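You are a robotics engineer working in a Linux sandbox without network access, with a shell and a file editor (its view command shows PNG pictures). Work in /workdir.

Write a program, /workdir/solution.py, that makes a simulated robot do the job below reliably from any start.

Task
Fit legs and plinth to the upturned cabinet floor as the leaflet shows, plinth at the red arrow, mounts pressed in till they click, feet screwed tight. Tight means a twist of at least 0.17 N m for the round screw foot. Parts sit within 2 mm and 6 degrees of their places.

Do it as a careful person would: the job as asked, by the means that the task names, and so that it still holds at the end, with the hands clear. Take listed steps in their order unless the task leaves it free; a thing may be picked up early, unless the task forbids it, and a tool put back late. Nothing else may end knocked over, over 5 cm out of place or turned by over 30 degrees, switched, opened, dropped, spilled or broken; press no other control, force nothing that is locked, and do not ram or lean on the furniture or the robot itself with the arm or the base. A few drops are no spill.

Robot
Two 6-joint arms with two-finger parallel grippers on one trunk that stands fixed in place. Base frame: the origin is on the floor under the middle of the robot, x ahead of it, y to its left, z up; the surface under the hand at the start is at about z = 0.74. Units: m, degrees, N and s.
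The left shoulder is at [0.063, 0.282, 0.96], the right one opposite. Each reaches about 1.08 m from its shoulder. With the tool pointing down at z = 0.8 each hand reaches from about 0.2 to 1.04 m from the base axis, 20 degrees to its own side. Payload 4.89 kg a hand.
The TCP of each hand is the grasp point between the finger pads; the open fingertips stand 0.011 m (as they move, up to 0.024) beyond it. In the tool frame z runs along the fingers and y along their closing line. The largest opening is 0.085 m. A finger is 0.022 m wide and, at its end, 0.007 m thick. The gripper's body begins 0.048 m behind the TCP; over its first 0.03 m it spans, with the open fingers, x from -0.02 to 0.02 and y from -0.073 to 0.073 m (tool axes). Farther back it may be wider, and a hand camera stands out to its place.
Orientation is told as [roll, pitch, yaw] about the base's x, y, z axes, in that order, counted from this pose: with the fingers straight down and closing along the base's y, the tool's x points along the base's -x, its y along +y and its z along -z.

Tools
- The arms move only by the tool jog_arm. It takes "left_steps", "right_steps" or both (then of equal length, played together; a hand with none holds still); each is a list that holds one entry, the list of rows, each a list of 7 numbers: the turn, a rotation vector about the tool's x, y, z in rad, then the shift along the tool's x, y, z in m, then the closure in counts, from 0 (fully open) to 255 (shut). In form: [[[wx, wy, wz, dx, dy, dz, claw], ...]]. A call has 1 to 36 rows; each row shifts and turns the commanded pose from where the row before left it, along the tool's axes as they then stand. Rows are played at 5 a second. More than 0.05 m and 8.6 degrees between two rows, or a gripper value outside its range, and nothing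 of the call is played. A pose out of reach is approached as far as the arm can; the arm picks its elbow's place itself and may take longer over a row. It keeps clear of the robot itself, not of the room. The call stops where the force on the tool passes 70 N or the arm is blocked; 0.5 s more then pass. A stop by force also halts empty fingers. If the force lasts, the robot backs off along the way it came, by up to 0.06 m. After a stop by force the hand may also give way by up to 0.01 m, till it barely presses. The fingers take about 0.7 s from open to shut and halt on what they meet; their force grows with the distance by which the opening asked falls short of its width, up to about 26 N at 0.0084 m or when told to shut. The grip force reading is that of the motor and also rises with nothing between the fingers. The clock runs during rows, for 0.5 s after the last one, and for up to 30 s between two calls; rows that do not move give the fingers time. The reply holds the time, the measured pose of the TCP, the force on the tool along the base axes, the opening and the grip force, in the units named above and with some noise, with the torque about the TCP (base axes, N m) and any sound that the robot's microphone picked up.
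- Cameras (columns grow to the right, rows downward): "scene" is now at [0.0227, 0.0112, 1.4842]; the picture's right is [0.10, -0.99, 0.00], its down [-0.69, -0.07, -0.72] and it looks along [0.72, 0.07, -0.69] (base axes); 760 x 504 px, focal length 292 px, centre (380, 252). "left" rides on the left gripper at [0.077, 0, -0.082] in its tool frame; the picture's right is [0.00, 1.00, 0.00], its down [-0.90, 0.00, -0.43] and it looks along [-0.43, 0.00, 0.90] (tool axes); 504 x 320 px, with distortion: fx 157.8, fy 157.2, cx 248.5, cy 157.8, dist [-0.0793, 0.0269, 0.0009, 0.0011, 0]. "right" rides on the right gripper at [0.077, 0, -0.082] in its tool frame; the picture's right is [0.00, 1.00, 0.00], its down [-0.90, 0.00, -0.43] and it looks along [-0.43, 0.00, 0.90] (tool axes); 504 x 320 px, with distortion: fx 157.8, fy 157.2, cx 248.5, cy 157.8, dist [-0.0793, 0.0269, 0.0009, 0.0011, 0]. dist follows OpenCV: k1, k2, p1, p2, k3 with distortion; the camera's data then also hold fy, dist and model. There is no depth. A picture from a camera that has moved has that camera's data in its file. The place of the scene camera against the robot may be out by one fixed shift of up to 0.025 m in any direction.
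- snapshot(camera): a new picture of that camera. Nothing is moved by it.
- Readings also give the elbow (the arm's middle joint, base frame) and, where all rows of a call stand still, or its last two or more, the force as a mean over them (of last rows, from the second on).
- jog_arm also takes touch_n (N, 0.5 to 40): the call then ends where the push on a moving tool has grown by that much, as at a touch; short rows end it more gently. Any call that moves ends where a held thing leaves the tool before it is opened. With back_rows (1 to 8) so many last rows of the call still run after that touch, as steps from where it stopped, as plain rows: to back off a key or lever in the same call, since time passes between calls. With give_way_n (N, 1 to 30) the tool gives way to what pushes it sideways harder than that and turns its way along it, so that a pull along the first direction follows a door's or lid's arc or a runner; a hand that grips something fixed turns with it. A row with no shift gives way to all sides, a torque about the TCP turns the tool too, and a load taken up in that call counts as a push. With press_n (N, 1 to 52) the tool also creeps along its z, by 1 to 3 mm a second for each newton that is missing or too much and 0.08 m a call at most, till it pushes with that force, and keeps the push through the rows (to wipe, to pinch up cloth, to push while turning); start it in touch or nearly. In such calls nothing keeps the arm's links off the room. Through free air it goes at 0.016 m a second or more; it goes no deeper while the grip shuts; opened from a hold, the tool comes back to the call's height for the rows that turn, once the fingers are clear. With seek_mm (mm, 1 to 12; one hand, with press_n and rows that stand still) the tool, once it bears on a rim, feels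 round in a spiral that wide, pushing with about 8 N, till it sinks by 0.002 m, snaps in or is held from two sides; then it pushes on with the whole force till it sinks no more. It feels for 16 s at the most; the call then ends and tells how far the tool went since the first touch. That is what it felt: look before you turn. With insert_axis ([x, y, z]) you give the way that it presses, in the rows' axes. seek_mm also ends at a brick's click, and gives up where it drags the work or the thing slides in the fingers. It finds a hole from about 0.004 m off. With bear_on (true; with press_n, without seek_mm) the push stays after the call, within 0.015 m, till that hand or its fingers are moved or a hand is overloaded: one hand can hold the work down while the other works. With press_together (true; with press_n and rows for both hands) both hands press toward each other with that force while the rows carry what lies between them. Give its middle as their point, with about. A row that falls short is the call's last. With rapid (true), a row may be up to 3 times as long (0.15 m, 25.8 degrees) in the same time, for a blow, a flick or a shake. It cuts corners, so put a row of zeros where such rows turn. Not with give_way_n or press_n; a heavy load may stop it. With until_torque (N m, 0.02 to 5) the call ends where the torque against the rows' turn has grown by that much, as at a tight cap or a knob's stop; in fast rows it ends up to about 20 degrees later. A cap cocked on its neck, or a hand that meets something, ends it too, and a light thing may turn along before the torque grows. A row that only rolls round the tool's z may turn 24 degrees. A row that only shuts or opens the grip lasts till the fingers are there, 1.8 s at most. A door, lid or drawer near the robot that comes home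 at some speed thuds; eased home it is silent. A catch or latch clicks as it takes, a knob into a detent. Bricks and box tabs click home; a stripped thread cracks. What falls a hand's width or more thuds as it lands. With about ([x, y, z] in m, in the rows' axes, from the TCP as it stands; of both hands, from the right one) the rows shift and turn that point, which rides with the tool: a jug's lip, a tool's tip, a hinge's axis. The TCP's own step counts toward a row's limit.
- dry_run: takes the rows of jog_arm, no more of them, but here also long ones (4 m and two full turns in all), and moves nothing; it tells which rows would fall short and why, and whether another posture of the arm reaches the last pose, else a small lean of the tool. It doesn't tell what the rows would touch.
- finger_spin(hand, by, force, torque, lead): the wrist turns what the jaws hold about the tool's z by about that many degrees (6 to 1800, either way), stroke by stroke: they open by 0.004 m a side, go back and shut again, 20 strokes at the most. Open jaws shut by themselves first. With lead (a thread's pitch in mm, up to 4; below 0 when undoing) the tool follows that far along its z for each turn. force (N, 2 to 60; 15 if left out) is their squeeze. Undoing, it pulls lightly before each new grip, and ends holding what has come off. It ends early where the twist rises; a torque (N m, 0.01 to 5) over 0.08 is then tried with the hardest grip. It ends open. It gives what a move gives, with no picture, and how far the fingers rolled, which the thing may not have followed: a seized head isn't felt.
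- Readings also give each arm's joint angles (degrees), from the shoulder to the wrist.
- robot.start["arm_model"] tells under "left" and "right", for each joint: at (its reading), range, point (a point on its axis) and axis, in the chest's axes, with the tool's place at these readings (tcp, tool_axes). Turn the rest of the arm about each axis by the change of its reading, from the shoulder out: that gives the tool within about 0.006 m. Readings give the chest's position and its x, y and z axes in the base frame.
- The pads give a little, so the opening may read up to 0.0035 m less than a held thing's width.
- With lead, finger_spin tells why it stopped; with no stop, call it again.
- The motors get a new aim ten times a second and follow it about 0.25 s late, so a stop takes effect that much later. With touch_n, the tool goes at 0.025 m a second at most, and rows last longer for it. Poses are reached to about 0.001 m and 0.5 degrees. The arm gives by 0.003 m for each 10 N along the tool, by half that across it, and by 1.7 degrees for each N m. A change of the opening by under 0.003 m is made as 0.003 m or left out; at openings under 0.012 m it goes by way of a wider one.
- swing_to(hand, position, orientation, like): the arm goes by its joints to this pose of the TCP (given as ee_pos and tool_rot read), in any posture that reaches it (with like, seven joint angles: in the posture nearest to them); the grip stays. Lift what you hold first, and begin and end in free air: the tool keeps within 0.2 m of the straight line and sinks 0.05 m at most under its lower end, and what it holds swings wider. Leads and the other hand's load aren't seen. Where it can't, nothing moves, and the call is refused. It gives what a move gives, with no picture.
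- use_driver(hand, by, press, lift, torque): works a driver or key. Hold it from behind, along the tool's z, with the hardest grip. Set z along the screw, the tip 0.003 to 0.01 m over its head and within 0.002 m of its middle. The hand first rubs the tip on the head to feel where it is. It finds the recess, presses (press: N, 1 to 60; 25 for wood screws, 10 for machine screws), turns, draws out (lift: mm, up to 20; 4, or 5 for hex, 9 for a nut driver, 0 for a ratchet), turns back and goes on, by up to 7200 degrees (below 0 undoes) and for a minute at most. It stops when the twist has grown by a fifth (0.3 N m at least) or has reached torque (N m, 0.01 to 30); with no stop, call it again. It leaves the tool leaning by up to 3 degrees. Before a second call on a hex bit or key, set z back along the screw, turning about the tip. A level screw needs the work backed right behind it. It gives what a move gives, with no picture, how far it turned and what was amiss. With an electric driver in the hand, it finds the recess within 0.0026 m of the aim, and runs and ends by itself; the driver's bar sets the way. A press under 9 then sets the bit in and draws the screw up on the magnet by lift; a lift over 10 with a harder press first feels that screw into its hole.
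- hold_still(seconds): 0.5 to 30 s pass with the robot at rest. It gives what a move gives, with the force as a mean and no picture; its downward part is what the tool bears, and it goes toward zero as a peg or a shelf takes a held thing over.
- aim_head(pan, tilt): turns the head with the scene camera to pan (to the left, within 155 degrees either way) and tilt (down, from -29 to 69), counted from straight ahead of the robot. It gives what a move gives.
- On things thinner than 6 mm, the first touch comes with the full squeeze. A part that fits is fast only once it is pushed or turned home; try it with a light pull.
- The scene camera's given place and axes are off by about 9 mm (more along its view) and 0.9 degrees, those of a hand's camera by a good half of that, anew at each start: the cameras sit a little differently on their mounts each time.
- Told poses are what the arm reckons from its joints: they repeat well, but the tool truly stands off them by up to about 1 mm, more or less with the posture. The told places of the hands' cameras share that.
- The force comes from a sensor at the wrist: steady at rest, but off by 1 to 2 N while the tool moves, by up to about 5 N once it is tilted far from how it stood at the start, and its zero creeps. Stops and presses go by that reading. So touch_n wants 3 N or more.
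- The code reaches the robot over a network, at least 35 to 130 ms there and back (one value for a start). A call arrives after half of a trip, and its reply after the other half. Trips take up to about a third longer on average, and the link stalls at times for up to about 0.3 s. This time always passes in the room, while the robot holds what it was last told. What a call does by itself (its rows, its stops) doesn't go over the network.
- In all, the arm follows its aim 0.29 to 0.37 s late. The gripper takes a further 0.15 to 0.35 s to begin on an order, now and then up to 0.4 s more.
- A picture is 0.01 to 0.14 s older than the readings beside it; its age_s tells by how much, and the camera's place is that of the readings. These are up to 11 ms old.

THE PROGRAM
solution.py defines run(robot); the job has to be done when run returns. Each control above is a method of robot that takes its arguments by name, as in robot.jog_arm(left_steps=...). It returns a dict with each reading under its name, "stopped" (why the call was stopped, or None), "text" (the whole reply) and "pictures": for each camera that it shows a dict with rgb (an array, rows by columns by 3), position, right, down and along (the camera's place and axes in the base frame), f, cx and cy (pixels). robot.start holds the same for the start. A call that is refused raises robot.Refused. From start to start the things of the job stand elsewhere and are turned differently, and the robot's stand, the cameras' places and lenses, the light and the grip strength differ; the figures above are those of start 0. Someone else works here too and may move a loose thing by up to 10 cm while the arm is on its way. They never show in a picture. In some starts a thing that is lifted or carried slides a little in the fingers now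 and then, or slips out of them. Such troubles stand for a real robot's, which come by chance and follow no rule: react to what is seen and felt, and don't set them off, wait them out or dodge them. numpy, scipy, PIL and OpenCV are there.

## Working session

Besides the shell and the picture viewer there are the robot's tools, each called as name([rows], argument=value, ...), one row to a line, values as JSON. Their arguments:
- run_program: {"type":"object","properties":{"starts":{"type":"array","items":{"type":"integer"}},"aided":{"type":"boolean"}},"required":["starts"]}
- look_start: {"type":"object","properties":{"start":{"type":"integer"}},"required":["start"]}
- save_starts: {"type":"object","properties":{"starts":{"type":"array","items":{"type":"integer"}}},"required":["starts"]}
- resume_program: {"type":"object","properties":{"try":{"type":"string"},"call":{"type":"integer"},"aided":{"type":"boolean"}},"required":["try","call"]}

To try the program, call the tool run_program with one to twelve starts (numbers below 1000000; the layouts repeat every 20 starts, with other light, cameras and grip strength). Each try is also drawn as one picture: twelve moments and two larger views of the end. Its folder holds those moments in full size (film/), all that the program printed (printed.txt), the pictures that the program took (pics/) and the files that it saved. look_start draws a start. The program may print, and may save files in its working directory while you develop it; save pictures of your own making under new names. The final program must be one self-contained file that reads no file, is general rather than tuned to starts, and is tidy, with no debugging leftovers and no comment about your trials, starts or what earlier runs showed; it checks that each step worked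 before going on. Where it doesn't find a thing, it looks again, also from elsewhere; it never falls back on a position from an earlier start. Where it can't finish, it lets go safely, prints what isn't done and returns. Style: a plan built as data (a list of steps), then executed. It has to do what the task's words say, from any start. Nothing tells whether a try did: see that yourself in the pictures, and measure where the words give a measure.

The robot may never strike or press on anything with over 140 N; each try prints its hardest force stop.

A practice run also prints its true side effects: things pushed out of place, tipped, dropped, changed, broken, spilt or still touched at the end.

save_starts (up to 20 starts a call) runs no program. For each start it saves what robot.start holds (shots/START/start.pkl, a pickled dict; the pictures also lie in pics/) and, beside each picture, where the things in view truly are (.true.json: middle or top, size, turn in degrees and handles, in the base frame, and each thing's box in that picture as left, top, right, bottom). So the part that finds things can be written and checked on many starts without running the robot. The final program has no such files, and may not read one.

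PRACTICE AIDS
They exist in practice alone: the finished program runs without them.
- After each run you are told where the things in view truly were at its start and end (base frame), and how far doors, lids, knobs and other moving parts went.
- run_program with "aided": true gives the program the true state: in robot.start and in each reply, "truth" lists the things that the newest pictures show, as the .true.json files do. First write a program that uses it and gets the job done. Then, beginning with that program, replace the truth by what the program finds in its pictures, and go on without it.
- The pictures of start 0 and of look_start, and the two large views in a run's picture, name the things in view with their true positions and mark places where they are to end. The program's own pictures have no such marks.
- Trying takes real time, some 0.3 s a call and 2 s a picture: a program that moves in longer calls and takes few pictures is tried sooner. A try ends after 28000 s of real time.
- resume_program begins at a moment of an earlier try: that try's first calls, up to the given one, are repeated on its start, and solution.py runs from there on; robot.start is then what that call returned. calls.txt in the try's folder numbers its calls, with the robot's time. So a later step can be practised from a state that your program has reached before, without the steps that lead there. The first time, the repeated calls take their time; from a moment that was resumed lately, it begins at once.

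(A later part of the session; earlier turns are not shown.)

```bash
cd /workdir && cat dev/m2_vision.py
```

```text
# ------------------------------------------------------------------ vision

def ramp(x, low, high):
    return np.clip((x - low) / (high - low), 0, 1)


def fingertip(gap):
    """How far the fingertips stand beyond the TCP at this opening."""
    return np.sqrt(0.0575 ** 2 - (gap / 2 - 0.0055) ** 2) - 0.033


class View:
    """One picture, its corrected camera, and the colour and edge maps drawn from it."""

    def __init__(self, picture, offset=np.zeros(6), white=np.ones(3), tool=None, gap=None):
        self.picture, self.white, self.tool, self.gap = picture, white, tool, gap
        self.told = np.eye(4)
        self.told[:3] = np.column_stack([picture[k] for k in ("right", "down", "along", "position")])
        self.focal = np.array([picture["f"], picture.get("fy", picture["f"])])
        self.centre = np.array([picture["cx"], picture["cy"]])
        self.dist = np.array(picture.get("dist", np.zeros(5)), float)
        self.size = np.array(picture["rgb"].shape[1::-1])
        self.correct(offset)

    def correct(self, offset):
        self.pose = self.told @ shift(*offset[:3]) @ twist(offset[3:])
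        self.eye = self.pose[:3, 3]

    def project(self, points):
        c = (points - self.eye) @ self.pose[:3, :3]
        depth = np.maximum(c[..., 2], 0.005)
        x, y = np.clip(c[..., 0] / depth, -4, 4), np.clip(c[..., 1] / depth, -4, 4)
        k1, k2, p1, p2, k3 = self.dist
        r = x * x + y * y
        bulge = np.maximum(1 + r * (k1 + r * (k2 + r * k3)), 0.6)
        bent = np.stack([x * bulge + 2 * p1 * x * y + p2 * (r + 2 * x * x),
                         y * bulge + 2 * p2 * x * y + p1 * (r + 2 * y * y)], -1)
        return bent * self.focal + self.centre

    def slopes(self, points):
        """Pixels of the points, and the pixels that each moves by per metre along the base axes."""
        pixels = self.project(points[..., None, :] + np.vstack([np.zeros(3), np.eye(3) * 1e-5]))
        return pixels[..., 0, :], (pixels[..., 1:, :] - pixels[..., :1, :]) / 1e-5

    def on_level(self, pixels, z):
        rays = cv2.undistortPoints(((pixels - self.centre) / self.focal)[:, None], np.eye(3), self.dist)[:, 0]
        rays = np.column_stack([rays, np.ones(len(rays))]) @ self.pose[:3, :3].T
        return self.eye + rays * (z - self.eye[2]) / rays[:, 2:]

    def index(self, pixels):
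        """Flat indices into the maps; pixels outside the picture fall on its blanked border."""
        u = np.clip(pixels + 0.5, 0, self.size - 1).astype(np.int32)
        return u[..., 1] * self.size[0] + u[..., 0]

    def free(self):
        """1 where the picture shows the room, 0 on its border and on the hand's own fingers."""
        mask = np.zeros(self.size[::-1], np.uint8)
        mask[2:-2, 2:-2] = 1
        if self.tool is not None:
            half, tip = self.gap / 2, fingertip(self.gap)
            blocks = [((-0.0115, 0.0115), (half, half + 0.008), (tip - 0.04, tip)),
                      ((-0.0125, 0.0125), (half, half + 0.013), (tip - 0.04, tip - 0.018)),
                      ((-0.02, 0.02), (half + 0.003, half + 0.034), (-0.06, tip - 0.036)),
                      ((-0.02, 0.02), (0, 0.075), (-0.075, -0.055))]
            for block, side in itertools.product(blocks, (1, -1)):
                corners = np.array(list(itertools.product(*block))) * (1, side, 1)
                pixels = np.clip(self.project(apply(self.tool, corners)), -3000, 3000).round().astype(np.int32)
                cv2.fillConvexPoly(mask, cv2.convexHull(pixels), 0)
            mask = cv2.erode(mask, np.ones((3, 3), np.uint8))
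        return mask.ravel()

    def colours(self):
        """Brightness and two colour differences, after white balance."""
        r, g, b = cv2.split(self.picture["rgb"] / self.white.astype(np.float32))
        return np.dstack([(r + g + b) / 3, 1.2 * (r - g), 1.2 * (b - g)])

    def tones(self):
        """For each tone, how well each pixel fits it (0 to 255)."""
        rgb = cv2.GaussianBlur(self.picture["rgb"] / self.white.astype(np.float32), (0, 0), 0.7).reshape(-1, 3)
        red, blue = np.log((rgb[:, ::2] + 18) / (rgb[:, 1:2] + 18)).T
        greenness, warmth, light = -(red + blue) / 2, red - blue, rgb.mean(1)
        bench = (greenness > 0.07) & (red < -0.06) & (self.free > 0)
        level, tint = (np.median(light[bench]), np.median(greenness[bench])) if bench.sum() > 1500 else (120, 0.15)
        light = light / np.clip(level, 80, 200)
        green = ramp(greenness, 0.35 * tint, 0.7 * tint) * ramp(-red, 0, 0.05)
        warm = ramp(warmth, 0.12, 0.3)
        plain = (1 - green) * (1 - warm)
        orange = ramp(red + 0.25 * np.minimum(light, 1), 0.5, 0.65)
        dark = (1 - ramp(light, 0.42, 0.7)) * np.maximum(plain, 1 - ramp(light, 0.12, 0.25))
        maps = [dark, plain * ramp(light, 0.15, 0.45) * (1 - ramp(light, 1.45, 1.7)), orange, green,
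                plain * ramp(light, 0.9, 1.15), warm * (1 - orange), 0.7 + 0 * light]
        return (np.array(maps) * 255).astype(np.uint8) * self.free

    def grain(self):
        """Edge strength (up to 1) with twice the edge normal's angle, as a complex number for each pixel."""
        smooth = cv2.GaussianBlur(self.colours, (0, 0), 0.8)
        dx, dy = cv2.Sobel(smooth, -1, 1, 0) / 8, cv2.Sobel(smooth, -1, 0, 1) / 8
        tensor = np.dstack([(dx * dx - dy * dy).sum(2), 2 * (dx * dy).sum(2)])
        tensor /= norm(tensor, axis=2, keepdims=True) + 16
        return cv2.GaussianBlur(tensor, (0, 0), 0.8).view(np.complex64).ravel() * self.free

    def shows(self, shape, pose):
        """The share of a shape's outer points that falls in the free part of this picture."""
        return self.free[self.index(self.project(apply(pose, shape.skin[::8])))].mean()


class Part:
    """A thing on the bench: its shape, its pose, and how well that matched the pictures."""

    def __init__(self, shape, pose, score=0.0):
        self.shape, self.pose, self.score = shape, pose, score

    @property
    def middle(self):
        return apply(self.pose, self.shape.middle)

    @property
    def bounds(self):
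        corners = apply(self.pose, self.shape.corners)
        return corners.min(0), corners.max(0)

    def distance(self, points):
        return self.shape.distance((points - self.pose[:3, 3]) @ self.pose[:3, :3])


def visible(shape, pose, view, others):
    """The shape's aspect in a view, less what the fingers and the other parts hide."""
    edges, outline, skin = shape.aspect(apply(inv(pose), view.eye))
    points = apply(pose, np.vstack([shape.points[edges], shape.skin[skin]]))
    keep = view.free[view.index(view.project(points))] > 0
    middle = apply(pose, shape.middle)
    sight = unit(view.eye - middle)
    for other in others:
        offset = other.middle - middle
        if norm(offset - sight * max(offset @ sight, 0)) < shape.radius + other.shape.radius:
            back = inv(other.pose)
            keep &= ~other.shape.blocking(apply(back, points), apply(back, view.eye))[0]
    return edges[keep[:len(edges)]], outline[keep[:len(edges)]], skin[keep[len(edges):]]


def edge_normals(shape, edges, rotation, slopes):
    """Picture normals of the edge samples, pointing outward on the outline."""
    along = ((shape.tangents[edges] @ rotation)[..., None] * slopes).sum(-2)
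    normals = unit(along[..., ::-1] * (-1, 1))
    outward = (((shape.n1 + shape.n2)[edges] @ rotation)[..., None] * slopes).sum(-2)
    return normals * np.where((normals * outward).sum(-1, keepdims=True) < 0, -1, 1)


def find_edges(view, pixels, normals, tones, reach):
    """The best edge within reach pixels along each normal: its offset and how much to trust it.

    Where a tone is given (not SHINY), the edge should have that tone on its inner side.
    """
    steps = np.arange(-reach - 1.5, reach + 1.6, 0.5)
    lines = pixels[:, None] + normals[:, None] * steps[:, None]
    profile = sum(cv2.remap(view.colours, (lines + k * normals[:, None, ::-1] * (-1, 1)).astype(np.float32), None,
                            cv2.INTER_CUBIC if reach <= 2 else cv2.INTER_LINEAR) for k in (-1, 0, 1)) / 3
    rise = norm(profile[:, 4:] - profile[:, :-4], axis=2)
    before, peak, after = rise[:, :-2], rise[:, 1:-1], rise[:, 2:]
    index = view.index(lines)
    member = view.tones[tones[:, None], index] / 255
    fitting = np.where((tones == SHINY)[:, None], 1, 0.3 + 0.7 * member[:, :-6] * (1 - 0.6 * member[:, 6:]))
    worth = ((peak >= before) & (peak > after)) * peak / (peak + 12) * fitting * view.free[index[:, 6:]]
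    best = np.arange(len(pixels)), (worth * np.exp(-(steps[3:-3] / reach) ** 2)).argmax(1)
    fine = 0.25 * (before - after)[best] / np.minimum((before - 2 * peak + after)[best], -1e-6)
    return steps[3:-3][best[1]] + np.clip(fine, -0.5, 0.5), worth[best] * peak[best] / (peak[best] + 15)


def refine(shape, pose, views, others=(), reaches=(4, 3, 3, 2, 2, 1.5, 1), slack=(9, 9, 9, 20, 20, 20), axes=None):
    """Pulls a pose onto the edges in the views; slack (mm, degrees) is how far it may be off along the axes."""
    axes = np.eye(3) if axes is None else axes[:3, :3]
    spread = np.r_[np.array(slack[:3]) * MM, np.radians(slack[3:])]
    first = Part(shape, pose)
    for count, reach in enumerate(reaches):
        if count % 2 == 0:
            aspects = [visible(shape, pose, view, others) for view in views]
        middle, rows = apply(pose, shape.middle), []
        for view, (edges, outline, _) in zip(views, aspects):
            if len(edges) > 8:
                points = apply(pose, shape.points[edges])
                pixels, slopes = view.slopes(points)
                normals = edge_normals(shape, edges, pose[:3, :3].T, slopes)
                push = (slopes * normals[:, None]).sum(2)
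                found = find_edges(view, pixels, normals, np.where(outline, shape.edge_tones[edges], SHINY), reach)
                rows.append(np.column_stack([push @ axes, np.cross(points - middle, push) @ axes, *found]))
        if not rows:
            break
        rows = np.vstack(rows)
        J, offsets, trust = rows[:, :6] * spread, rows[:, 6], rows[:, 7]
        drift = np.r_[(middle - first.middle) @ axes, rotvec_of(pose @ inv(first.pose)) @ axes] / spread
        step = np.zeros(6)
        for _ in range(4):
            weights = trust / (1 + ((offsets - J @ step) / (0.35 * reach)) ** 2) / max(reach - 1, 1)
            step = np.linalg.solve((J.T * weights) @ J + np.eye(6), J.T @ (weights * offsets) - drift)
        step *= spread
        pose = shift(*(middle + axes @ step[:3])) @ twist(axes @ step[3:]) @ shift(*-middle) @ pose
    return pose


def match(shape, pose, views, others=()):
    """How well a pose fits the views, from 0 to 1: edges in place, the right tone inside, another tone outside."""
    sums, counts = np.zeros(4), np.full(4, 5.0)
    for view in views:
        edges, outline, skin = visible(shape, pose, view, others)
        if len(edges) > 8:
            pixels, slopes = view.slopes(apply(pose, shape.points[edges]))
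            normals = edge_normals(shape, edges, pose[:3, :3].T, slopes)
            offsets, trust = find_edges(view, pixels, normals, np.full(len(edges), SHINY), 2)
            aligned = (view.grain[view.index(pixels)] * (normals @ (1, -1j)) ** 2).real
            hits = np.exp(-(offsets / 0.9) ** 2) * ramp(trust, 0.03, 0.3) * ramp(aligned, -0.1, 0.15)
            tones, spots = shape.skin_tones[skin], view.index(view.project(apply(pose, shape.skin[skin])))
            outside = view.tones[shape.edge_tones[edges], view.index(pixels + 2.5 * normals)][outline] / 255
            brackets = view.tones[DARK:GREY + 1, spots[tones == DARK]].max(0) / 255
            terms = hits, view.tones[tones, spots] / 255, 1 - outside, brackets - 0.4
            sums += [t.sum() for t in terms]
            counts += [len(t) for t in terms]
    edge, inside, outside, brackets = sums / counts
    return edge * (0.2 + 0.8 * inside) * (0.85 + 0.8 * brackets if shape is PLINTH else 0.6 + 0.4 * outside)


def guesses(shape, spot, views, turns=None, spread=12 * MM, levels=(0, 9 * MM, 20 * MM), count=4):
    """The best few of many rough poses near a spot: each way of resting, at every heading, on each level."""
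    if turns is None:
        turns = [turn("z", yaw) @ rest for rest in shape.rests
                 for yaw in np.arange(0, 360 / shape.symmetry if abs(rest[2, 2]) > 0.99 else 360, 15)]
    R = np.array(turns)[:, :3, :3].transpose(0, 2, 1)
    origins = np.column_stack([spot[:2] - (shape.middle @ R)[:, :2], TABLE_Z - (shape.corners @ R)[..., 2].min(1)])
    steps = np.linspace(-spread, spread, 7)
    moves = np.array(list(itertools.product(steps, steps, levels)))
    scores = np.zeros((len(R), len(moves)))
    for view in views:
        eyes = (R @ (view.eye - origins)[..., None])[..., 0]
        edges, outline, skin = map(np.array, zip(*map(shape.rough_aspect, eyes)))
        slopes = view.slopes(np.r_[spot[:2], TABLE_Z + 0.025])[1]
        offsets = np.round(moves @ slopes).astype(np.int32) @ np.array([1, view.size[0]], np.int32)

        def lookup(maps, points, nudge=0.0, layer=0):
            index = view.index(view.project(points @ R + origins[:, None]) + nudge) + layer * len(view.free)
            return maps.take(index.astype(np.int32)[..., None] + offsets, mode="clip")

        phases = (edge_normals(shape, edges, R, slopes) @ (1, -1j)).astype(np.complex64) ** 2
        scores += (phases[:, None] @ lookup(view.grain, shape.points[edges]))[:, 0].real / edges.shape[1]
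        scores += lookup(view.tones, shape.skin[skin], 0, shape.skin_tones[skin]).mean(1, np.float32) * 0.5 / 255
        nudge = 3 * edge_normals(shape, outline, R, slopes)
        scores -= lookup(view.tones, shape.points[outline], nudge, shape.tone).mean(1, np.float32) * 0.2 / 255
    poses = []
    for k in np.argsort(-scores.max(1))[:30]:
        pose = placed(turns[k], origins[k] + moves[scores[k].argmax()])
        if len(poses) < count and all(apart(pose, twin)[1] > 20 for p in poses for twin in shape.alike(p)):
            poses.append(pose)
    return poses


def twins(shape, pose):
    """This pose and the ones that are easily mistaken for it."""
    flip = {PLINTH: turn("z", 180), VENT: shift(z=38 * MM) @ turn("x", 180), LEG: shift(z=41 * MM) @ turn("x", 180)}
    return [pose, pose @ flip[shape]] if shape in flip else [pose]


def best_views(views, point, count):
    """The nearest views that show the surroundings of a point."""
    around = point + np.vstack([np.eye(3), -np.eye(3)]) * 0.02
    showing = [v for v in views if v.free[v.index(v.project(around))].sum() >= 5]
    return sorted(showing, key=lambda v: norm(v.eye - point))[:count]


def best_fit(shape, poses, views, others=()):
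    """The part that comes of refining the most promising of several rough poses."""
    poses = [refine(shape, pose, views, others, (4, 3, 2, 2)) for pose in poses]
    pose = max(poses, key=lambda p: match(shape, p, views, others))
    pose = refine(shape, pose, views, others, (2, 2, 1.5, 1))
    return Part(shape, pose, match(shape, pose, views, others))


def plan_grid(centre, half_x, half_y, z, pitch):
    x, y = np.meshgrid(np.arange(-half_x, half_x, pitch), np.arange(-half_y, half_y, pitch), indexing="ij")
    return np.dstack([x + centre[0], y + centre[1], np.full_like(x, z)])


def peaks(scores, width, least):
    """Indices of the local maxima above least, best first."""
    found = np.argwhere((scores == ndimage.maximum_filter(scores, width)) & (scores > least))
    return sorted(map(tuple, found), key=lambda k: -scores[k])


def blobs(views, tone, centre, reach):
    """Spots within reach (x, y) of centre where the views agree on a small lump of this tone."""
    grids = np.array([plan_grid(centre, *reach, TABLE_Z + h * MM, 5 * MM) for h in (17, 30, 43, 65)])
    votes, voters = np.zeros((2, *grids.shape[:3]), np.float32)
    for view in views:
        index = view.index(view.project(grids))
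        weight = view.free[index] * ramp(norm(grids - view.eye, axis=-1), 0.6, 0.35)
        votes += weight * view.tones[tone][index] / 255
        voters += weight
    share = (votes / (voters + 0.3)) ** 2
    lumps = (ndimage.gaussian_filter(share, (0, 2, 2)) - ndimage.gaussian_filter(share, (0, 7, 7))).max(0)
    return [grids[1][k] for k in peaks(lumps, 7, 0.05)]


def outline_guesses(shape, views, centre, reach, count=3):
    """Rough poses of a long shape: where the rim of its top matches the edges that the views agree on."""
    found = []
    for rest, level in itertools.product(shape.rests, (0, 9 * MM, 20 * MM)):
        points, tangents = apply(rest, shape.points), shape.tangents @ rest[:3, :3].T
        low, high = points[:, 2].min(), points[:, 2].max()
        rim = (points[:, 2] > high - 3 * MM) & (np.abs(tangents[:, 2]) < 0.3)
        grid = plan_grid(centre, *reach, TABLE_Z + level + high - low, 4 * MM)
        votes, voters = np.zeros(grid.shape[:2], np.complex64), 0.5
        for view in views:
            pixels = view.project(grid)
            index = view.index(pixels)
            across, along = (np.gradient(pixels, axis=k) @ (1, 1j) for k in (0, 1))
            grain = view.grain[index]
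            normal = np.exp(-0.5j * np.angle(grain))
            weight = view.free[index] * ramp(norm(grid - view.eye, axis=-1), 0.6, 0.35)
            votes += weight * np.abs(grain) * np.exp(2j * np.angle((normal * across).real + 1j * (normal * along).real))
            voters += weight
        spectrum = np.fft.fft2((votes / voters).astype(np.complex64))
        for yaw in range(0, 360 if shape.symmetry == 1 or abs(rest[2, 2]) < 0.5 else 180, 4):
            spin = np.exp(1j * np.radians(yaw))
            cells = points[rim, :2] @ (1, 1j) * spin / (4 * MM)
            stencil = np.zeros(grid.shape[:2], np.complex64)
            np.add.at(stencil, (cells.real.round().astype(int), cells.imag.round().astype(int)),
                      -(tangents[rim, :2] @ (1, 1j) * spin) ** 2 / rim.sum())
            scores = np.fft.ifft2(spectrum * np.fft.fft2(stencil).conj()).real
            k = np.unravel_index(scores.argmax(), scores.shape)
            found.append((scores[k], placed(turn("z", yaw) @ rest, grid[k] - UP * high)))
    poses = []
    for _, pose in sorted(found, key=lambda f: -f[0]):
        if len(poses) < count and all(apart(pose, p)[0] > 0.02 or apart(pose, p)[1] > 15 for p in poses):
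            poses.append(pose)
    return poses
```

```bash
cd /workdir && cat dev/m3_find.py dev/m4_arm.py
```

```text
def find_floor(view):
    """The floor's rough pose in a wide picture, and how well it matched: a white square with a red arrow."""
    grid = plan_grid((0.85, 0), 0.5, 0.6, FLOOR_Z, 4 * MM)
    plan = cv2.remap(view.picture["rgb"], view.project(grid).astype(np.float32), None, cv2.INTER_LINEAR).astype(np.float32)
    bright = np.percentile(plan.min(2), 98)
    white, red = ramp(plan.min(2) / bright, 0.7, 0.85), ramp((plan[..., 0] - plan[..., 1]) / bright, 0.15, 0.35)
    stencil, found = plan_grid((0, 0), 0.226, 0.226, 0, 4 * MM), []
    for yaw in range(0, 360, 3):
        x, y, _ = np.moveaxis(apply(turn("z", -yaw), stencil), 2, 0)
        out = np.maximum(abs(x), abs(y))
        inside, around, arrow = (np.float32(m / m.sum()) for m in (
            (out > 0.11) & (out < 0.138), (out > 0.143) & (out < 0.16), np.hypot(x, y + 0.095) < 0.02))
        scores = cv2.filter2D(white, -1, inside - around) + 2 * np.minimum(cv2.filter2D(red, -1, arrow), 0.2)
        k = np.unravel_index(scores.argmax(), scores.shape)
        found.append((scores[k], placed(turn("z", yaw), grid[k])))
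    return max(found, key=lambda f: f[0])


def dots(view):
    """Pixels of the small dark dots on light ground."""
    grey = view.picture["rgb"].astype(np.float32).mean(2)
    free = view.free.reshape(grey.shape)
    ground = cv2.morphologyEx(grey, cv2.MORPH_CLOSE, np.ones((19, 19), np.uint8))
    depth = (ground - grey) / np.maximum(ground, 1)
    labels, _ = ndimage.label((depth > 0.3) & (ground > 110))
    found = []
    for k, window in enumerate(ndimage.find_objects(labels), 1):
        window = tuple(slice(max(s.start - 3, 0), s.stop + 3) for s in window)
        dot = labels[window] == k
        if dot.sum() > 4 and max(dot.shape) < 25 and free[window].all() and depth[window].max() > 0.4:
            weights = np.clip(depth[window] - 0.08, 0, 0.4) * ndimage.binary_dilation(dot, np.ones((3, 3)))
            found.append(np.add(ndimage.center_of_mass(weights), [s.start for s in window])[::-1])
    return np.reshape(found, (-1, 2))


def hole_sightings(view, floor, reach):
    """Pairs (hole, pixel) of the floor's holes in a view; the floor may lie that far from the pose given."""
    pixels = dots(view)
    if len(pixels) == 0:
        return []
    best, pairs = 0, []
    for yaw, rise in itertools.product(np.linspace(-90, 90, 9) * reach, np.linspace(-0.25, 0.25, 9) * reach):
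        offsets = (apply(turn("z", yaw) @ inv(floor), view.on_level(pixels, floor[2, 3] + rise))[:, None] - HOLES)[..., :2]
        for offset in offsets[norm(offsets, axis=2) < reach]:
            misses = norm(offsets - offset, axis=2)
            score = np.maximum(1 - misses.min(0) / (9 * MM), 0).sum() - 0.5 * norm(offset) / reach
            if score > best:
                best, pairs = score, [(k, pixels[misses[:, k].argmin()]) for k in np.flatnonzero(misses.min(0) < 7 * MM)]
    return pairs


def calibrate(views, floor):
    """Finds a hand camera's offset and the floor's pose from the holes in several views of that camera.

    Returns the offset, the pose and the number of sightings that agree with them.
    """
    sightings = [(view, *map(np.array, zip(*pairs))) for view in views
                 if len(pairs := hole_sightings(view, floor, 0.08)) >= 4]
    spread = np.r_[5 * MM, 5 * MM, 9 * MM, [0.01] * 3, 0.1, 0.1, 1 * MM, 0.2]

    def floor_of(x):
        return floor @ shift(*(x * spread)[6:9]) @ twist(UP * x[9] * spread[9])

    def misses(x):
        for view in views:
            view.correct((x * spread)[:6])
        return np.concatenate([np.zeros(0)] + [(view.project(apply(floor_of(x), HOLES[holes])) - pixels).ravel()
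                                               for view, holes, pixels in sightings])

    x = np.zeros(10)
    for tolerance in (100, 30, 8, 3, 1, 0.5, 0.4, 0.4):
        now = misses(x)
        J = np.column_stack([(misses(x + 1e-4 * e) - now) / 1e-4 for e in np.eye(10)])
        weights = 25 / (1 + (now / tolerance) ** 2)
        x -= np.linalg.solve((J.T * weights) @ J + np.eye(10), J.T @ (weights * now) + x)
    return (x * spread)[:6], floor_of(x), (norm(misses(x).reshape(-1, 2), axis=1) < 0.7).sum()


def white_of(views, floor):
    """A camera's colour cast, from the pixels of the white floor that are not burnt out."""
    points = apply(floor, plan_grid((0, 0), 0.13, 0.13, 0, 6 * MM).reshape(-1, 3))
    colours = []
    for view in views:
        index = view.index(view.project(points))
        smooth = cv2.blur(view.picture["rgb"], (3, 3)).reshape(-1, 3)
        colours.append(smooth[index[view.free[index] > 0]].astype(float))
    colours = np.vstack(colours)
    usable = colours[(colours.max(1) < 247) & (colours.min(1) > 0.75 * np.median(colours.min(1)))]
    return np.median(usable / usable.mean(1, keepdims=True), 0) if len(usable) > 50 else np.ones(3)


def slide(shape, pose, views, reach, yaws):
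    """The pose within reach on the same level, and turned by one of the yaws, whose edges fit the views best."""
    steps = np.arange(-reach, reach + MM, 3 * MM)
    moves = np.array(list(itertools.product(steps, steps, [0])))
    middle = apply(pose, shape.middle)
    poses = [shift(*middle) @ turn("z", yaw) @ shift(*-middle) @ pose for yaw in yaws]
    scores = np.zeros((len(poses), len(moves)))
    for view in views:
        edges = visible(shape, pose, view, ())[0]
        edges = edges[::len(edges) // 120 + 1]
        for score, turned in zip(scores, poses):
            pixels, slopes = view.slopes(apply(turned, shape.points[edges]))
            phases = (edge_normals(shape, edges, turned[:3, :3].T, slopes) @ (1, -1j)) ** 2
            score += (phases @ view.grain[view.index(pixels[:, None] + moves @ slopes)]).real
    best = np.unravel_index(scores.argmax(), scores.shape)
    return shift(*moves[best[1]]) @ poses[best[0]]


def find_board(shape, views, pose, reach):
    """Finds a tray or the leaflet within reach of a pose, by its tone lying just inside its rim and not outside."""
    board, step = shape.solids[0], reach / 8
    rim = np.array([p for p in itertools.product(*[np.linspace(-1, 1, 9) if h > 0.05 else [0] for h in board.half])
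                    if np.abs(p).max() == 1])
    probes = apply(board.frame, np.array([rim * (board.half - step), rim * (board.half + step)]))
    moves = np.array(list(itertools.product(np.arange(-8, 9) * step, np.arange(-8, 9) * step, [0])))
    poses = [pose @ turn("z", yaw) for yaw in range(-18, 19, 3)]
    points = np.array([apply(p, probes) for p in poses])[:, None] + moves[:, None, None]
    scores = 0
    for view in views:
        index = view.index(view.project(points))
        tone = view.tones[shape.tone][index].astype(np.float32)
        scores += ((tone[:, :, 0] - tone[:, :, 1]) * view.free[index].all(2)).mean(2)
    best = np.unravel_index(scores.argmax(), scores.shape)
    pose = slide(shape, shift(*moves[best[1]]) @ poses[best[0]], views, 0.042, np.linspace(-4, 4, 7))
    pose = refine(shape, pose, views, (), (3, 2, 2, 1.5), (4, 4, 1, 0.2, 0.2, 1.5))
    return Part(shape, pose, match(shape, pose, views))


def clash(a, b):
    """Whether two parts would have to share the same room."""
    distance = norm(a.middle - b.middle)
    if distance > a.shape.radius + b.shape.radius or a.shape in TRAYS or b.shape in TRAYS:
        return False
    return distance < 18 * MM or min(p.distance(apply(q.pose, q.shape.skin)).min() for p, q in ((a, b), (b, a))) < -6 * MM


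def likely_parts(shapes, views, centre, reach, known):
    """Everything within reach (x, y) of centre that looks like one of the shapes and is not a known part."""
    found = []
    for shape in {PLINTH, VENT} & set(shapes):
        for pose in outline_guesses(shape, views, centre, reach, 5):
            found.append(best_fit(shape, twins(shape, pose), best_views(views, pose[:3, 3], 6), known))
    for tone, count in ((DARK, 14), (GREY, 8), (ORANGE, 3)):
        small = [s for s in shapes if s.tone == tone and s is not VENT]
        spots = [spot for spot in (blobs(views, tone, centre, reach) if small else [])
                 if all(p.shape in TRAYS or p.distance(spot) > 6 * MM for p in known)]
        for spot, shape in itertools.product(spots[:count], small):
            near = best_views(views, spot, 4)
            if len(near) > 1:
                found.append(best_fit(shape, guesses(shape, spot, near, spread=18 * MM, count=3), near, known))
    return found


def sift(candidates, wanted, known):
    """The best candidates that clash neither with the known parts nor with each other; wanted lists their shapes."""
    wanted, chosen = list(wanted), []
    for part in sorted(candidates, key=lambda p: -p.score * (1.8 if p.shape is VENT else 1)):
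        low = apply(part.pose, part.shape.corners)[:, 2].min()
        if (part.shape in wanted and part.score > 0.24 and TABLE_Z - 6 * MM < low < FLOOR_Z + 15 * MM
                and not any(clash(part, other) for other in known + chosen)):
            wanted.remove(part.shape)
            chosen.append(part)
    return chosen
# -------------------------------------------------------------------- arms

OPEN = 0.085
EMPTY = 0.007
CAMERA = np.array([0.077, 0, -0.082])
DOWN = np.diag([-1.0, 1, -1, 1])


@functools.lru_cache(None)
def hand_balls(gap):
    """Balls (x, y, z, radius) in the tool frame that fill the fingers, the gripper and its camera."""
    half, tip = gap / 2 / MM, fingertip(gap) / MM
    finger = [(x, half + 3.5, tip - z, 3.5) for x in (-7.8, -2.6, 2.6, 7.8) for z in (3.2, 8, 13, 18)]
    finger += [(x, half + 6.5, tip - z, 6.5) for x in (-5.5, 5.5) for z in (24, 32)]
    finger += [(x, half + 15, tip - 44, 13) for x in (-4, 4)]
    finger += [(x, (half + 15) * (1 - f) + 45 * f, (tip - 44) * (1 - f) - 80 * f, 16) for x in (-4, 4) for f in (0.4, 0.9)]
    finger += [(-7, 18, -63, 15), (7, 18, -63, 15), (0, 22, -95, 32), (88, 12, -102, 23), (-45, 12, -98, 19), (-45, 12, -122, 19)]
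    balls = np.vstack([finger, np.multiply(finger, (1, -1, 1, 1)), [
        (0, 0, -68, 20), (0, 0, -100, 39), (0, 0, -135, 42), (0, 0, -175, 45),
        (58, 0, -120, 18)]])
    return balls * MM


class Balls:
    """An obstacle made of balls."""

    def __init__(self, middles, radii):
        self.middles, self.radii = middles, radii
        self.bounds = (middles - radii[:, None]).min(0), (middles + radii[:, None]).max(0)

    def distance(self, points):
        return (cdist(points, self.middles) - self.radii).min(1)


def rotations(axis, angles):
    return Rotation.from_rotvec(np.outer(angles, axis)).as_matrix()


def swing(axis, a, b):
    """The angles about an axis from directions a to directions b."""
    return np.arctan2(np.cross(a, b) @ axis, (a * b).sum(-1) - (a @ axis) * (b @ axis))


class Arm:
    """One arm: its kinematics, its readings, its plain moves and its camera."""

    def __init__(self, robot, side):
        self.robot, self.side, self.sign = robot, side, 1 if side == "left" else -1
        model, chest, joints = robot.start["arm_model"][side], robot.start["chest position"], [0, 1, 3, 4, 5, 6]
        self.at, self.limits = np.radians(model["at"])[joints], np.radians(model["range"])[joints]
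        self.limits += np.radians([(5, -5), (5, -5), (8, -12), (8, -8), (200, -20), (4, -4)])
        self.points, self.axes = np.add(model["point"], chest)[joints], unit(np.array(model["axis"])[joints])
        self.rest = np.eye(4)
        self.rest[:3, :3] = Rotation.from_matrix(np.transpose(model["tool_axes"])).as_matrix()
        self.rest[:3, 3] = np.add(model["tcp"], chest)
        self.hand_length = (self.rest[:3, 3] - self.points[4]) @ self.rest[:3, 2]
        self.offset, self.white, self.bias = np.zeros(6), np.ones(3), np.eye(4)
        self.claw, self.heard = 0, ""
        self.part = self.grip = None
        self.read(robot.start)
        self.aim = self.pose

    def forward(self, q):
        """Tool poses for rows of joint angles, with the places of the joints."""
        R, t, joints = np.eye(3)[None], np.zeros((len(q), 3)), []
        for point, axis, angles in zip(self.points, self.axes, (q - self.at).T):
            joints.append(R @ point + t)
            R = R @ rotations(axis, angles)
            t = joints[-1] - R @ point
        tools = np.tile(np.eye(4), (len(q), 1, 1))
        tools[:, :3, :3], tools[:, :3, 3] = R, t
        return tools @ self.rest, np.stack(joints, 1)

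    def inverse(self, tools):
        """Joint angles for tool poses, in the posture of the start, and which of the poses are within reach."""
        P, A, (x0, _, z0, tcp) = self.points, self.axes, self.rest[:3].T

        def undo(axis, angles, *vectors):
            return [(rotations(axis, -angles) @ v[..., None])[..., 0] for v in vectors]

        def flat(v):
            return v - np.multiply.outer(v @ A[1], A[1])

        wrist0 = tcp - self.hand_length * z0
        x, z, wrist = tools[:, :3, 0], tools[:, :3, 2], tools[:, :3, 3] - self.hand_length * tools[:, :3, 2] - P[0]
        aside = (wrist0 - P[0]) @ A[1]
        ahead = np.sqrt(np.maximum(norm(wrist[:, :2], axis=1) ** 2 - aside ** 2, 0))
        pan = swing(A[0], np.outer(ahead, unit(flat(wrist0 - P[0]) * (1, 1, 0))) + aside * A[1], wrist)
        x, z, wrist = undo(A[0], pan, x, z, wrist)
        link = unit(np.cross(A[1], z)) * np.sign(np.cross(A[1], z0) @ A[4])
        span = flat(wrist + P[0] - (wrist0 - P[4]) @ A[4] * link - P[1])
        upper, fore = flat(P[2] - P[1]), flat(P[3] - P[2])
        cosine = ((span ** 2).sum(1) - upper @ upper - fore @ fore) / (2 * norm(upper) * norm(fore))
        elbow = np.sign(swing(A[1], upper, fore)) * np.arccos(np.clip(cosine, -1, 1)) - swing(A[1], upper, fore)
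        lift = swing(A[1], upper + rotations(A[1], elbow) @ fore, span)
        pitch = swing(A[1], A[4], link)
        x, z = undo(A[1], pitch, x, z)
        yaw = swing(A[4], z0, z)
        roll = swing(A[5], x0, *undo(A[4], yaw, x))
        q = self.at + np.column_stack([pan, lift, elbow * (A[2] @ A[1]), (pitch - lift - elbow) * (A[3] @ A[1]), yaw, roll])
        middle = self.limits.mean(1)
        q = (q - middle + np.pi) % (2 * np.pi) + middle - np.pi
        return q, ((q > self.limits[:, 0]) & (q < self.limits[:, 1])).all(1)

    def reaches(self, tool):
        return self.inverse(tool[None])[1][0]

    def balls(self, q, gaps, loaded=False):
        """For rows of joint angles: the middles of balls that fill the hand, wrist and forearm, and their radii.

        With loaded, points on the part that the hand holds come along.
        """
        tools, joints = self.forward(q)
        hand = np.array([hand_balls(round(gap, 3)) for gap in np.broadcast_to(gaps, len(q))])
        if loaded and self.part:
            load = apply(self.grip, self.part.shape.points[::len(self.part.shape.points) // 90 + 1])
            hand = np.concatenate([hand, np.tile(np.pad(load, ((0, 0), (0, 1))), (len(q), 1, 1))], 1)
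        wrist = tools[:, :3, 3] - self.hand_length * tools[:, :3, 2]
        links = [a + (b - a) * f for a, b, fractions in (
            (wrist, joints[:, 4], (0, 0.5, 1, 1.15)), (joints[:, 4], joints[:, 3], (0.4, 0.8, 1.1)),
            (joints[:, 3], joints[:, 2], (0.15, 0.3, 0.45, 0.6))) for f in fractions]
        middles = hand[..., :3] @ tools[:, :3, :3].transpose(0, 2, 1) + tools[:, None, :3, 3]
        return np.concatenate([middles, np.stack(links, 1)], 1), np.r_[hand[0, :, 3], np.full(len(links), 0.058)]

    def body(self):
        """The arm as it stands, with what it holds."""
        middles, radii = self.balls(self.inverse(self.pose[None])[0], self.gap, True)
        return Balls(middles[0], radii)

    def read(self, reply):
        def value(name):
            return np.array(reply[f"{self.side}_{name}"], float)

        self.pose = placed(twist(Rotation.from_euler("xyz", value("tool_rot"), True).as_rotvec()) @ DOWN, value("ee_pos"))
        self.force, self.torque, self.gap = value("contact_force"), value("torque"), float(value("finger_gap"))
        self.heard += str(reply.get("heard", ""))
        return reply

    def play(self, poses, **options):
        """Moves the tool through poses that lie a row apart; returns why it was stopped, if it was."""
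        steps = [inv(a) @ b for a, b in zip([self.aim, *poses], poses)]
        rows = [[*map(float, rotvec_of(step)), *map(float, step[:3, 3]), self.claw] for step in steps]
        for first in range(0, len(rows), 36):
            reply = self.read(self.robot.jog_arm(**{f"{self.side}_steps": [rows[first:first + 36]]}, **options))
            self.aim = self.pose if reply["stopped"] else poses[min(first + 36, len(rows)) - 1]
            if self.part and self.gap < EMPTY:
                raise Trouble(f"the {self.part.shape.name} slipped out of the fingers")
            if reply["stopped"]:
                return reply["stopped"]
        return None

    def line(self, goal, stride=0.02, **options):
        """Moves the tool straight to a pose, by at most stride in a row."""
        distance, degrees = apart(self.aim, goal)
        count = int(max(distance / stride, degrees / 5)) + 1
        return self.play([between(self.aim, goal, (k + 1) / count) for k in range(count)], **options)

    def push(self, way, force, stride=5 * MM):
        """Shifts the tool until it meets that force; returns how far it fell short."""
        start = self.aim
        if not self.line(shift(*way) @ start, stride, touch_n=force):
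            return 0.0
        gone = (self.pose - start)[:3, 3] @ unit(way)
        self.aim = shift(*unit(way) * gone) @ start
        return norm(way) - gone

    def trim(self, goal):
        """Brings the tool exactly to a pose close by, in free air."""
        for _ in range(4):
            distance, degrees = apart(self.pose, goal)
            if distance < 0.3 * MM and degrees < 0.3:
                break
            if apart(self.pose, self.aim)[0] > 0.01 or self.line(goal @ inv(self.pose) @ self.aim, 0.012):
                raise Trouble("the arm did not get to its place")

    def twist(self, axis):
        """The torque on the tool about the upright line through that point."""
        return (self.torque + np.cross(self.pose[:3, 3] - axis, self.force))[2]

    def settle(self, seconds=0.5):
        self.read(self.robot.hold_still(seconds=seconds))

    def fingers(self, gap):
        """Opens the fingers to about that gap, letting go, or shuts them for a gap of 0."""
        self.claw, self.part = int(np.interp(gap, (0, OPEN), (255, 0))), None
        self.play([self.aim])

    def look(self):
        self.settle()
        picture = self.robot.snapshot(camera=self.side)["pictures"][self.side]
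        return View(picture, self.offset, self.white, self.pose, self.gap)
```

```bash
cd /workdir && cat dev/m5_bench.py dev/m6_grasps.py
```

```text
# ------------------------------------------------------------------- bench

SAFE_Z = TABLE_Z + 0.115
STANDOFF = 0.055
SIGHT = np.array([-0.14, 0, 0.99])
DETOURS = [(0, 0), (0.03, 0.006), (0.06, 0.015), (0.1, 0.03), (0.14, 0.05), (0.12, 0.15), (0.24, 0.2)]


class Bench:
    """What is known to stand on the bench, and the ways that the arms can take among it."""

    def __init__(self, arms, floor):
        self.arms, self.floor = arms, Part(FLOOR, floor)
        self.boards = [Part(LEAFLET, shift(floor[0, 3] + 0.17, floor[1, 3], TABLE_Z))]
        self.loose, self.fitted = [], []

    def things(self, but=None):
        return [p for p in (self.floor, *self.boards, *self.loose, *self.fitted) if p is not but]

    def other(self, arm):
        return next(a for a in self.arms if a is not arm)

    def move_floor(self, pose):
        move = pose @ inv(self.floor.pose)
        for part in (self.floor, *self.fitted):
            part.pose = move @ part.pose

    def clearance(self, middles, radii, obstacles):
        """For each row of balls, its least gap to the table and the obstacles; 0.03 stands for plenty."""
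        radii = np.broadcast_to(radii, middles.shape[:2])
        gaps = np.minimum(middles[..., 2] - TABLE_Z, 0.72 - abs(middles[..., 1] - self.floor.pose[1, 3])) - radii
        for obstacle in obstacles:
            low, high = obstacle.bounds
            near = np.maximum(low - middles, middles - high).max(2) - radii < 0.03
            if near.any():
                gaps[near] = np.minimum(gaps[near], obstacle.distance(middles[near]) - radii[near])
        return np.minimum(gaps.min(1), 0.03)

    def effort(self, arm, tools, gaps, rise=0.0, but=None):
        """What it costs to work at each of these tool poses, coming in along the fingers or down from rise above.

        Leaning and scant room cost; a pose that cannot be had costs infinity.
        """
        lean = np.degrees(np.arccos(np.clip(-tools[:, 2, 2], -1, 1)))
        gaps, room = np.broadcast_to(gaps, len(tools)), np.where(lean < 66, 0.03, -1)
        stations = [tools, backed(tools, STANDOFF / 3), backed(tools, STANDOFF)]
        stations += [lifted(tools, rise / 2), lifted(tools, rise)] if rise else []
        for station in stations:
            live = np.flatnonzero(room > -MM)
            if len(live):
                q, reached = arm.inverse(station[live])
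                room[live[~reached]], live = -1, live[reached]
            if len(live):
                room[live] = np.minimum(room[live], self.clearance(*arm.balls(q[reached], gaps[live]), self.things(but)))
        return np.where(room > -MM, (lean / 30) ** 2 + (np.maximum(4 - room / MM, 0) / 2.2) ** 2, np.inf)

    def route(self, arm, goal):
        """Tool poses, a row apart, that lead to the goal clear of everything; they cross the bench above SAFE_Z."""
        def via(tool, up, inward):
            return shift(*(UP * up + unit((arm.points[0] - tool[:3, 3]) * (1, 1, 0)) * inward)) @ tool

        obstacles, stride = [*self.things(), self.other(arm).body()], 0.03 if arm.part else 0.045
        for first, second in sorted(itertools.product(DETOURS, DETOURS), key=lambda d: np.sum(d)):
            corners, reached = arm.inverse(np.array([arm.aim, via(arm.aim, *first), via(goal, *second), goal]))
            if not (reached[3] and (reached[1] or not any(first)) and reached[2]):
                continue
            fine = np.vstack([np.linspace(a, b, 60) for a, b in zip(corners, corners[1:])])
            tools = arm.forward(fine)[0]
            steps = np.array([apart(a, b) for a, b in zip(tools, tools[1:])])
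            rows = np.r_[0, np.cumsum((steps / (stride, 7.5)).max(1) + 1e-9)]
            marks = np.linspace(0, rows[-1], 3 * int(rows[-1] + 1) + 1)
            q = np.column_stack([np.interp(marks, rows, angles) for angles in fine.T])
            tools, (middles, radii) = arm.forward(q)[0], arm.balls(q, arm.gap, True)
            room, low = self.clearance(middles, radii, obstacles), (middles[..., 2] - radii).min(1)
            away = np.array([tools[:, :3, 3] - tools[k, :3, 3] for k in (0, -1)])
            needed = np.minimum((room[[0, -1], None] - 2 * MM + 0.05 * norm(away, axis=2)).min(0), 0.016)
            if (room >= needed).all() and (low[norm(away[..., :2], axis=2).min(0) > 0.03] > SAFE_Z).all():
                return list(tools[3::3]), low[3::3]
        return None

    def travel(self, arm, goal):
        """Takes the tool to a pose; the last of the way down among the parts is felt out."""
        found = self.route(arm, goal)
        if not found:
            raise Trouble("no free way for the arm")
        poses, low = found
        high = max((k + 1 for k, z in enumerate(low) if z > SAFE_Z - 0.02), default=0)
        stopped = arm.play(poses[:high]) or arm.play(poses[high:], touch_n=9)
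        if apart(arm.pose, goal)[0] > 4 * MM:
            arm.settle()
        if stopped or apart(arm.pose, goal)[0] > 0.01:
            raise Trouble(f"the arm did not get through: {stopped}")

    def park(self, arm):
        home = shift(0.45, 0.5 * arm.sign, 1.05) @ DOWN
        if apart(arm.aim, home)[0] > 0.02:
            self.travel(arm, home)

    def engage(self, arm):
        """Makes room for an arm."""
        self.park(self.other(arm))

    def look_at(self, arm, point, yaw, pitch, distance):
        """A list with the view of a point from about that side, empty if the hand cannot get there."""
        for lean, more in itertools.product(range(0, 45, 5), (0, 0.04)):
            tool = turn("y", -lean) @ turn("z", yaw * arm.sign) @ turn("y", pitch) @ DOWN
            tool = placed(tool, point - tool[:3, :3] @ (CAMERA + SIGHT * (distance + more)))
            q, reached = arm.inverse(np.array([tool, shift(0.01) @ tool]))
            if (reached.all() and tool[2, 3] > SAFE_Z + 0.015
                    and self.clearance(*arm.balls(q[:1], arm.gap), self.things())[0] > 0.02 and self.route(arm, tool)):
                self.travel(arm, tool)
                return [arm.look()]
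        return []


# ------------------------------------------------------------------ grasps

SPARE = 0.011
PITCHES = [*range(-180, 180, 15), -22, -7, 7, 22]
X, Y, Z = np.eye(3)


class Grasps:
    """The ways to hold a shape: tool poses in its frame, with the width held and a cost for a poor hold.

    A pinch gives the middle between the pads, their closing line, the width, how far the fingertips may reach
    past the middle (all in mm) and a cost; the hand may come from any side about the closing line.
    """

    def __init__(self, shape, pinches):
        rows = []
        for middle, closing, width, depths, cost in pinches:
            along = Y if abs(closing[2]) > 0.5 else -Z
            frame = np.eye(4)
            frame[:3] = np.column_stack([np.cross(closing, along), closing, along, np.multiply(middle, MM)])
            for pitch, depth in itertools.product(PITCHES, depths):
                tool = frame @ turn("y", pitch) @ shift(z=depth * MM - fingertip(width * MM))
                shut, wide = hand_balls(width * MM + 2 * MM), hand_balls(width * MM + SPARE)
                balls = np.vstack([shut, wide, wide - (0, 0, 0.015, 0), wide - (0, 0, 0.03, 0)])
                if (shape.distance(apply(tool, balls[:, :3])) - balls[:, 3]).min() > 0.9 * MM:
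                    rows.append((tool, width * MM, cost + 0.06 * (max(depths) - depth)))
        self.tools, self.widths, self.costs = map(np.array, zip(*rows))


GRASPS = {shape: Grasps(shape, pinches) for shape, pinches in {
    MOUNT: [*[((0, 0, z), turn("z", yaw)[:3, 0], 42.8, (5, 9), cost + abs(yaw) / 300)
              for z, cost in ((15, 0), (19, 0.4)) for yaw in (-60, -30, 0, 30, 60)],
            ((0, 0, 2), X, 55.6, (9,), 0.8), ((0, 0, 2), Y, 45.8, (9,), 0.8)],
    LEG: [((0, 0, 48), X, 27.8, (6, 11, 16, 22), 0), ((0, 0, 36), X, 27.8, (6, 10), 0.3),
          ((0, 0, 11), X, 33.4, (7, 12), 0.5), ((0, 0, -12), X, 24, (6, 10), 0.8)],
    CATCH: [*[((0, 0, 8), s * X, 38.6, (1, 5), 0) for s in (1, -1)],
            *[((0, -10, 8), s * Y, 58.7, (1, 5), 0.6) for s in (1, -1)]],
    FOOT: [((0, 0, 6), X, 50.8, (3, 7, 12), 0), ((0, 0, -15), X, 17.2, (6, 10), 0.5)],
    PLINTH: [((0, 0, 42), s * Y, 16, (8, 14), 0) for s in (1, -1)],
    VENT: [*[((x, 0, 30), Y, 21.8, (6, 11, 16), abs(x) / 50) for x in (-30, 0, 30)],
           *[((x, 0, 19), s * Z, 50, (4, 8), 0.5) for x in (-42, -20, 0, 20, 42) for s in (1, -1)]],
}.items()}

Options = collections.namedtuple("Options", "costs tools gaps")


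def best_of(costs, tools, gaps):
    """For each grasp (last axis of costs), the cheapest of its variants."""
    best = costs.argmin(0), np.arange(costs.shape[1])
    return Options(costs[best], tools[best], np.broadcast_to(gaps, costs.shape)[best])


def pick_options(bench, arm, part):
    """For each grasp, the best way to take the part by it; the hand leans sideways only where it has to."""
    grasps, found = GRASPS[part.shape], []
    level = np.array(part.shape.alike(part.pose)[::2 if part.shape is FOOT else 1])[:, None] @ grasps.tools
    for lean in (0, 5, -5, 10, -10, 16, -16):
        tools = level @ shift(z=0.015) @ turn("x", lean) @ shift(z=-0.015)
        gaps = np.broadcast_to(np.minimum(grasps.widths + SPARE + abs(lean) * 0.6 * MM, OPEN), tools.shape[:2])
        costs = bench.effort(arm, tools.reshape(-1, 4, 4), gaps.ravel(), 0.04, part).reshape(gaps.shape)
        found.append((costs + abs(lean) / 5 + np.abs(tools[..., 0, 0] + 1) * 0.03, tools, gaps))
        if lean <= 0 and min(f[0].min() for f in found) < 2.5:
            break
    return best_of(*map(np.concatenate, zip(*found)))


def strokes(arm, tools, costs):
    """For tool poses in steps of 10 degrees round a foot (first axis): how far the hand can screw on from each."""
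    q = arm.inverse(tools.reshape(-1, 4, 4))[0].reshape(*costs.shape, 6)
    free = np.isfinite(costs) & np.roll(np.isfinite(costs), 1, 0) & (np.abs(q - np.roll(q, 1, 0)).max(-1) < 0.5)
    return 10 * np.array([np.roll(free[::-1], k + 1, 0).argmin(0) for k in range(len(free))])


def place_options(bench, arm, shape, seat, rise, grasps, widths):
    """For each grasp, the best way to bring a part down on its seat by it; a foot wants room for long strokes."""
    tools = np.array(shape.alike(seat))[:, None] @ grasps
    gaps = np.broadcast_to(np.minimum(widths + SPARE, OPEN), tools.shape[:2])
    costs = bench.effort(arm, tools.reshape(-1, 4, 4), gaps.ravel(), rise).reshape(gaps.shape)
    if shape is FOOT:
        lengths = strokes(arm, tools, costs)
        costs = np.where(lengths >= 40, costs + 150 / (lengths + 1), np.inf)
    return best_of(costs + np.abs(tools[..., 0, 0] + 1) * 0.03, tools, gaps)


def hands_room(first, second):
    """The gap between two hands, each given as (tool pose, width held), as either opens and draws back."""
    def hand(tool, width, moving):
        wide = hand_balls(round(min(width + SPARE, OPEN), 3))
        balls = np.vstack([wide - (0, 0, back, 0) for back in (0, 0.015, 0.035)]) if moving else hand_balls(round(width, 3))
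        return Balls(apply(tool, balls[:, :3]), balls[:, 3])

    pairs = ((hand(*first, True), hand(*second, False)), (hand(*second, True), hand(*first, False)))
    return min((still.distance(moving.middles) - moving.radii).min() for moving, still in pairs)


def meeting(bench, giver, given, taker, taken):
    """A pose in which one hand can take a part from the other, or None; the holds are (tool pose, width)."""
    a, b = given[0][:3, 2], taken[0][:3, 2]
    across = unit(a - b)
    down = unit(np.cross(np.cross(across, a + b + 0.01 * given[0][:3, 0]), across))
    level = np.eye(4)
    level[:3, :3] = np.cross(across, down) * giver.sign, -across * giver.sign, -down
    turns = [turn("z", yaw) @ turn("x", roll) @ turn("y", spin) @ level
             for yaw, roll, spin in itertools.product((-25, 0, 25), (-20, 0, 20), range(-180, 180, 20))]
    x, y = bench.floor.pose[:2, 3]
    spots = [shift(x + dx, y / 2, SAFE_Z + dz) for dx, dz in itertools.product((-0.07, 0), (0.03, 0.07, 0.12))]
    poses = (np.array(spots)[:, None] @ turns).reshape(-1, 4, 4)
    costs = 12 * poses[:, 2, 3]
    for arm, (tool, _) in ((giver, given), (taker, taken)):
        costs += (poses @ tool)[:, 2, 2] + sum(np.where(arm.inverse(backed(poses @ tool, back))[1], 0, np.inf)
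                                               for back in (-0.01, STANDOFF + 0.01))
    for k in np.argsort(costs)[:min(np.isfinite(costs).sum(), 25)]:
        bodies = [arm.balls(arm.inverse(np.array([backed(poses[k] @ tool, back) for back in (0, STANDOFF)]))[0], width)
                  for arm, (tool, width) in ((giver, given), (taker, taken))]
        wrists = [Balls(middles[0, -11:], radii[-11:]) for middles, radii in bodies]
        if all(bench.clearance(*body, [*bench.things(), wrist]).min() > 0.02 for body, wrist in zip(bodies, wrists[::-1])):
            return poses[k]
    return None


def passing(bench, shape, giver, holds, hold_costs, taker, take_costs):
    """The cheapest way to pass a part on: (which of the giver's holds, the taker's grasp, the part's pose) or None."""
    grasps = GRASPS[shape]
    costs = np.add.outer(hold_costs, take_costs + grasps.costs)
    for k in np.argsort(costs, axis=None)[:min(np.isfinite(costs).sum(), 2500)]:
        i, j = np.unravel_index(k, costs.shape)
        taken = grasps.tools[j], grasps.widths[j]
        if angle(holds[i][0][:3, 2], taken[0][:3, 2]) > 55 and hands_room(holds[i], taken) > 3.5 * MM:
            pose = meeting(bench, giver, holds[i], taker, taken)
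            if pose is not None:
                return i, j, pose
    return None
```

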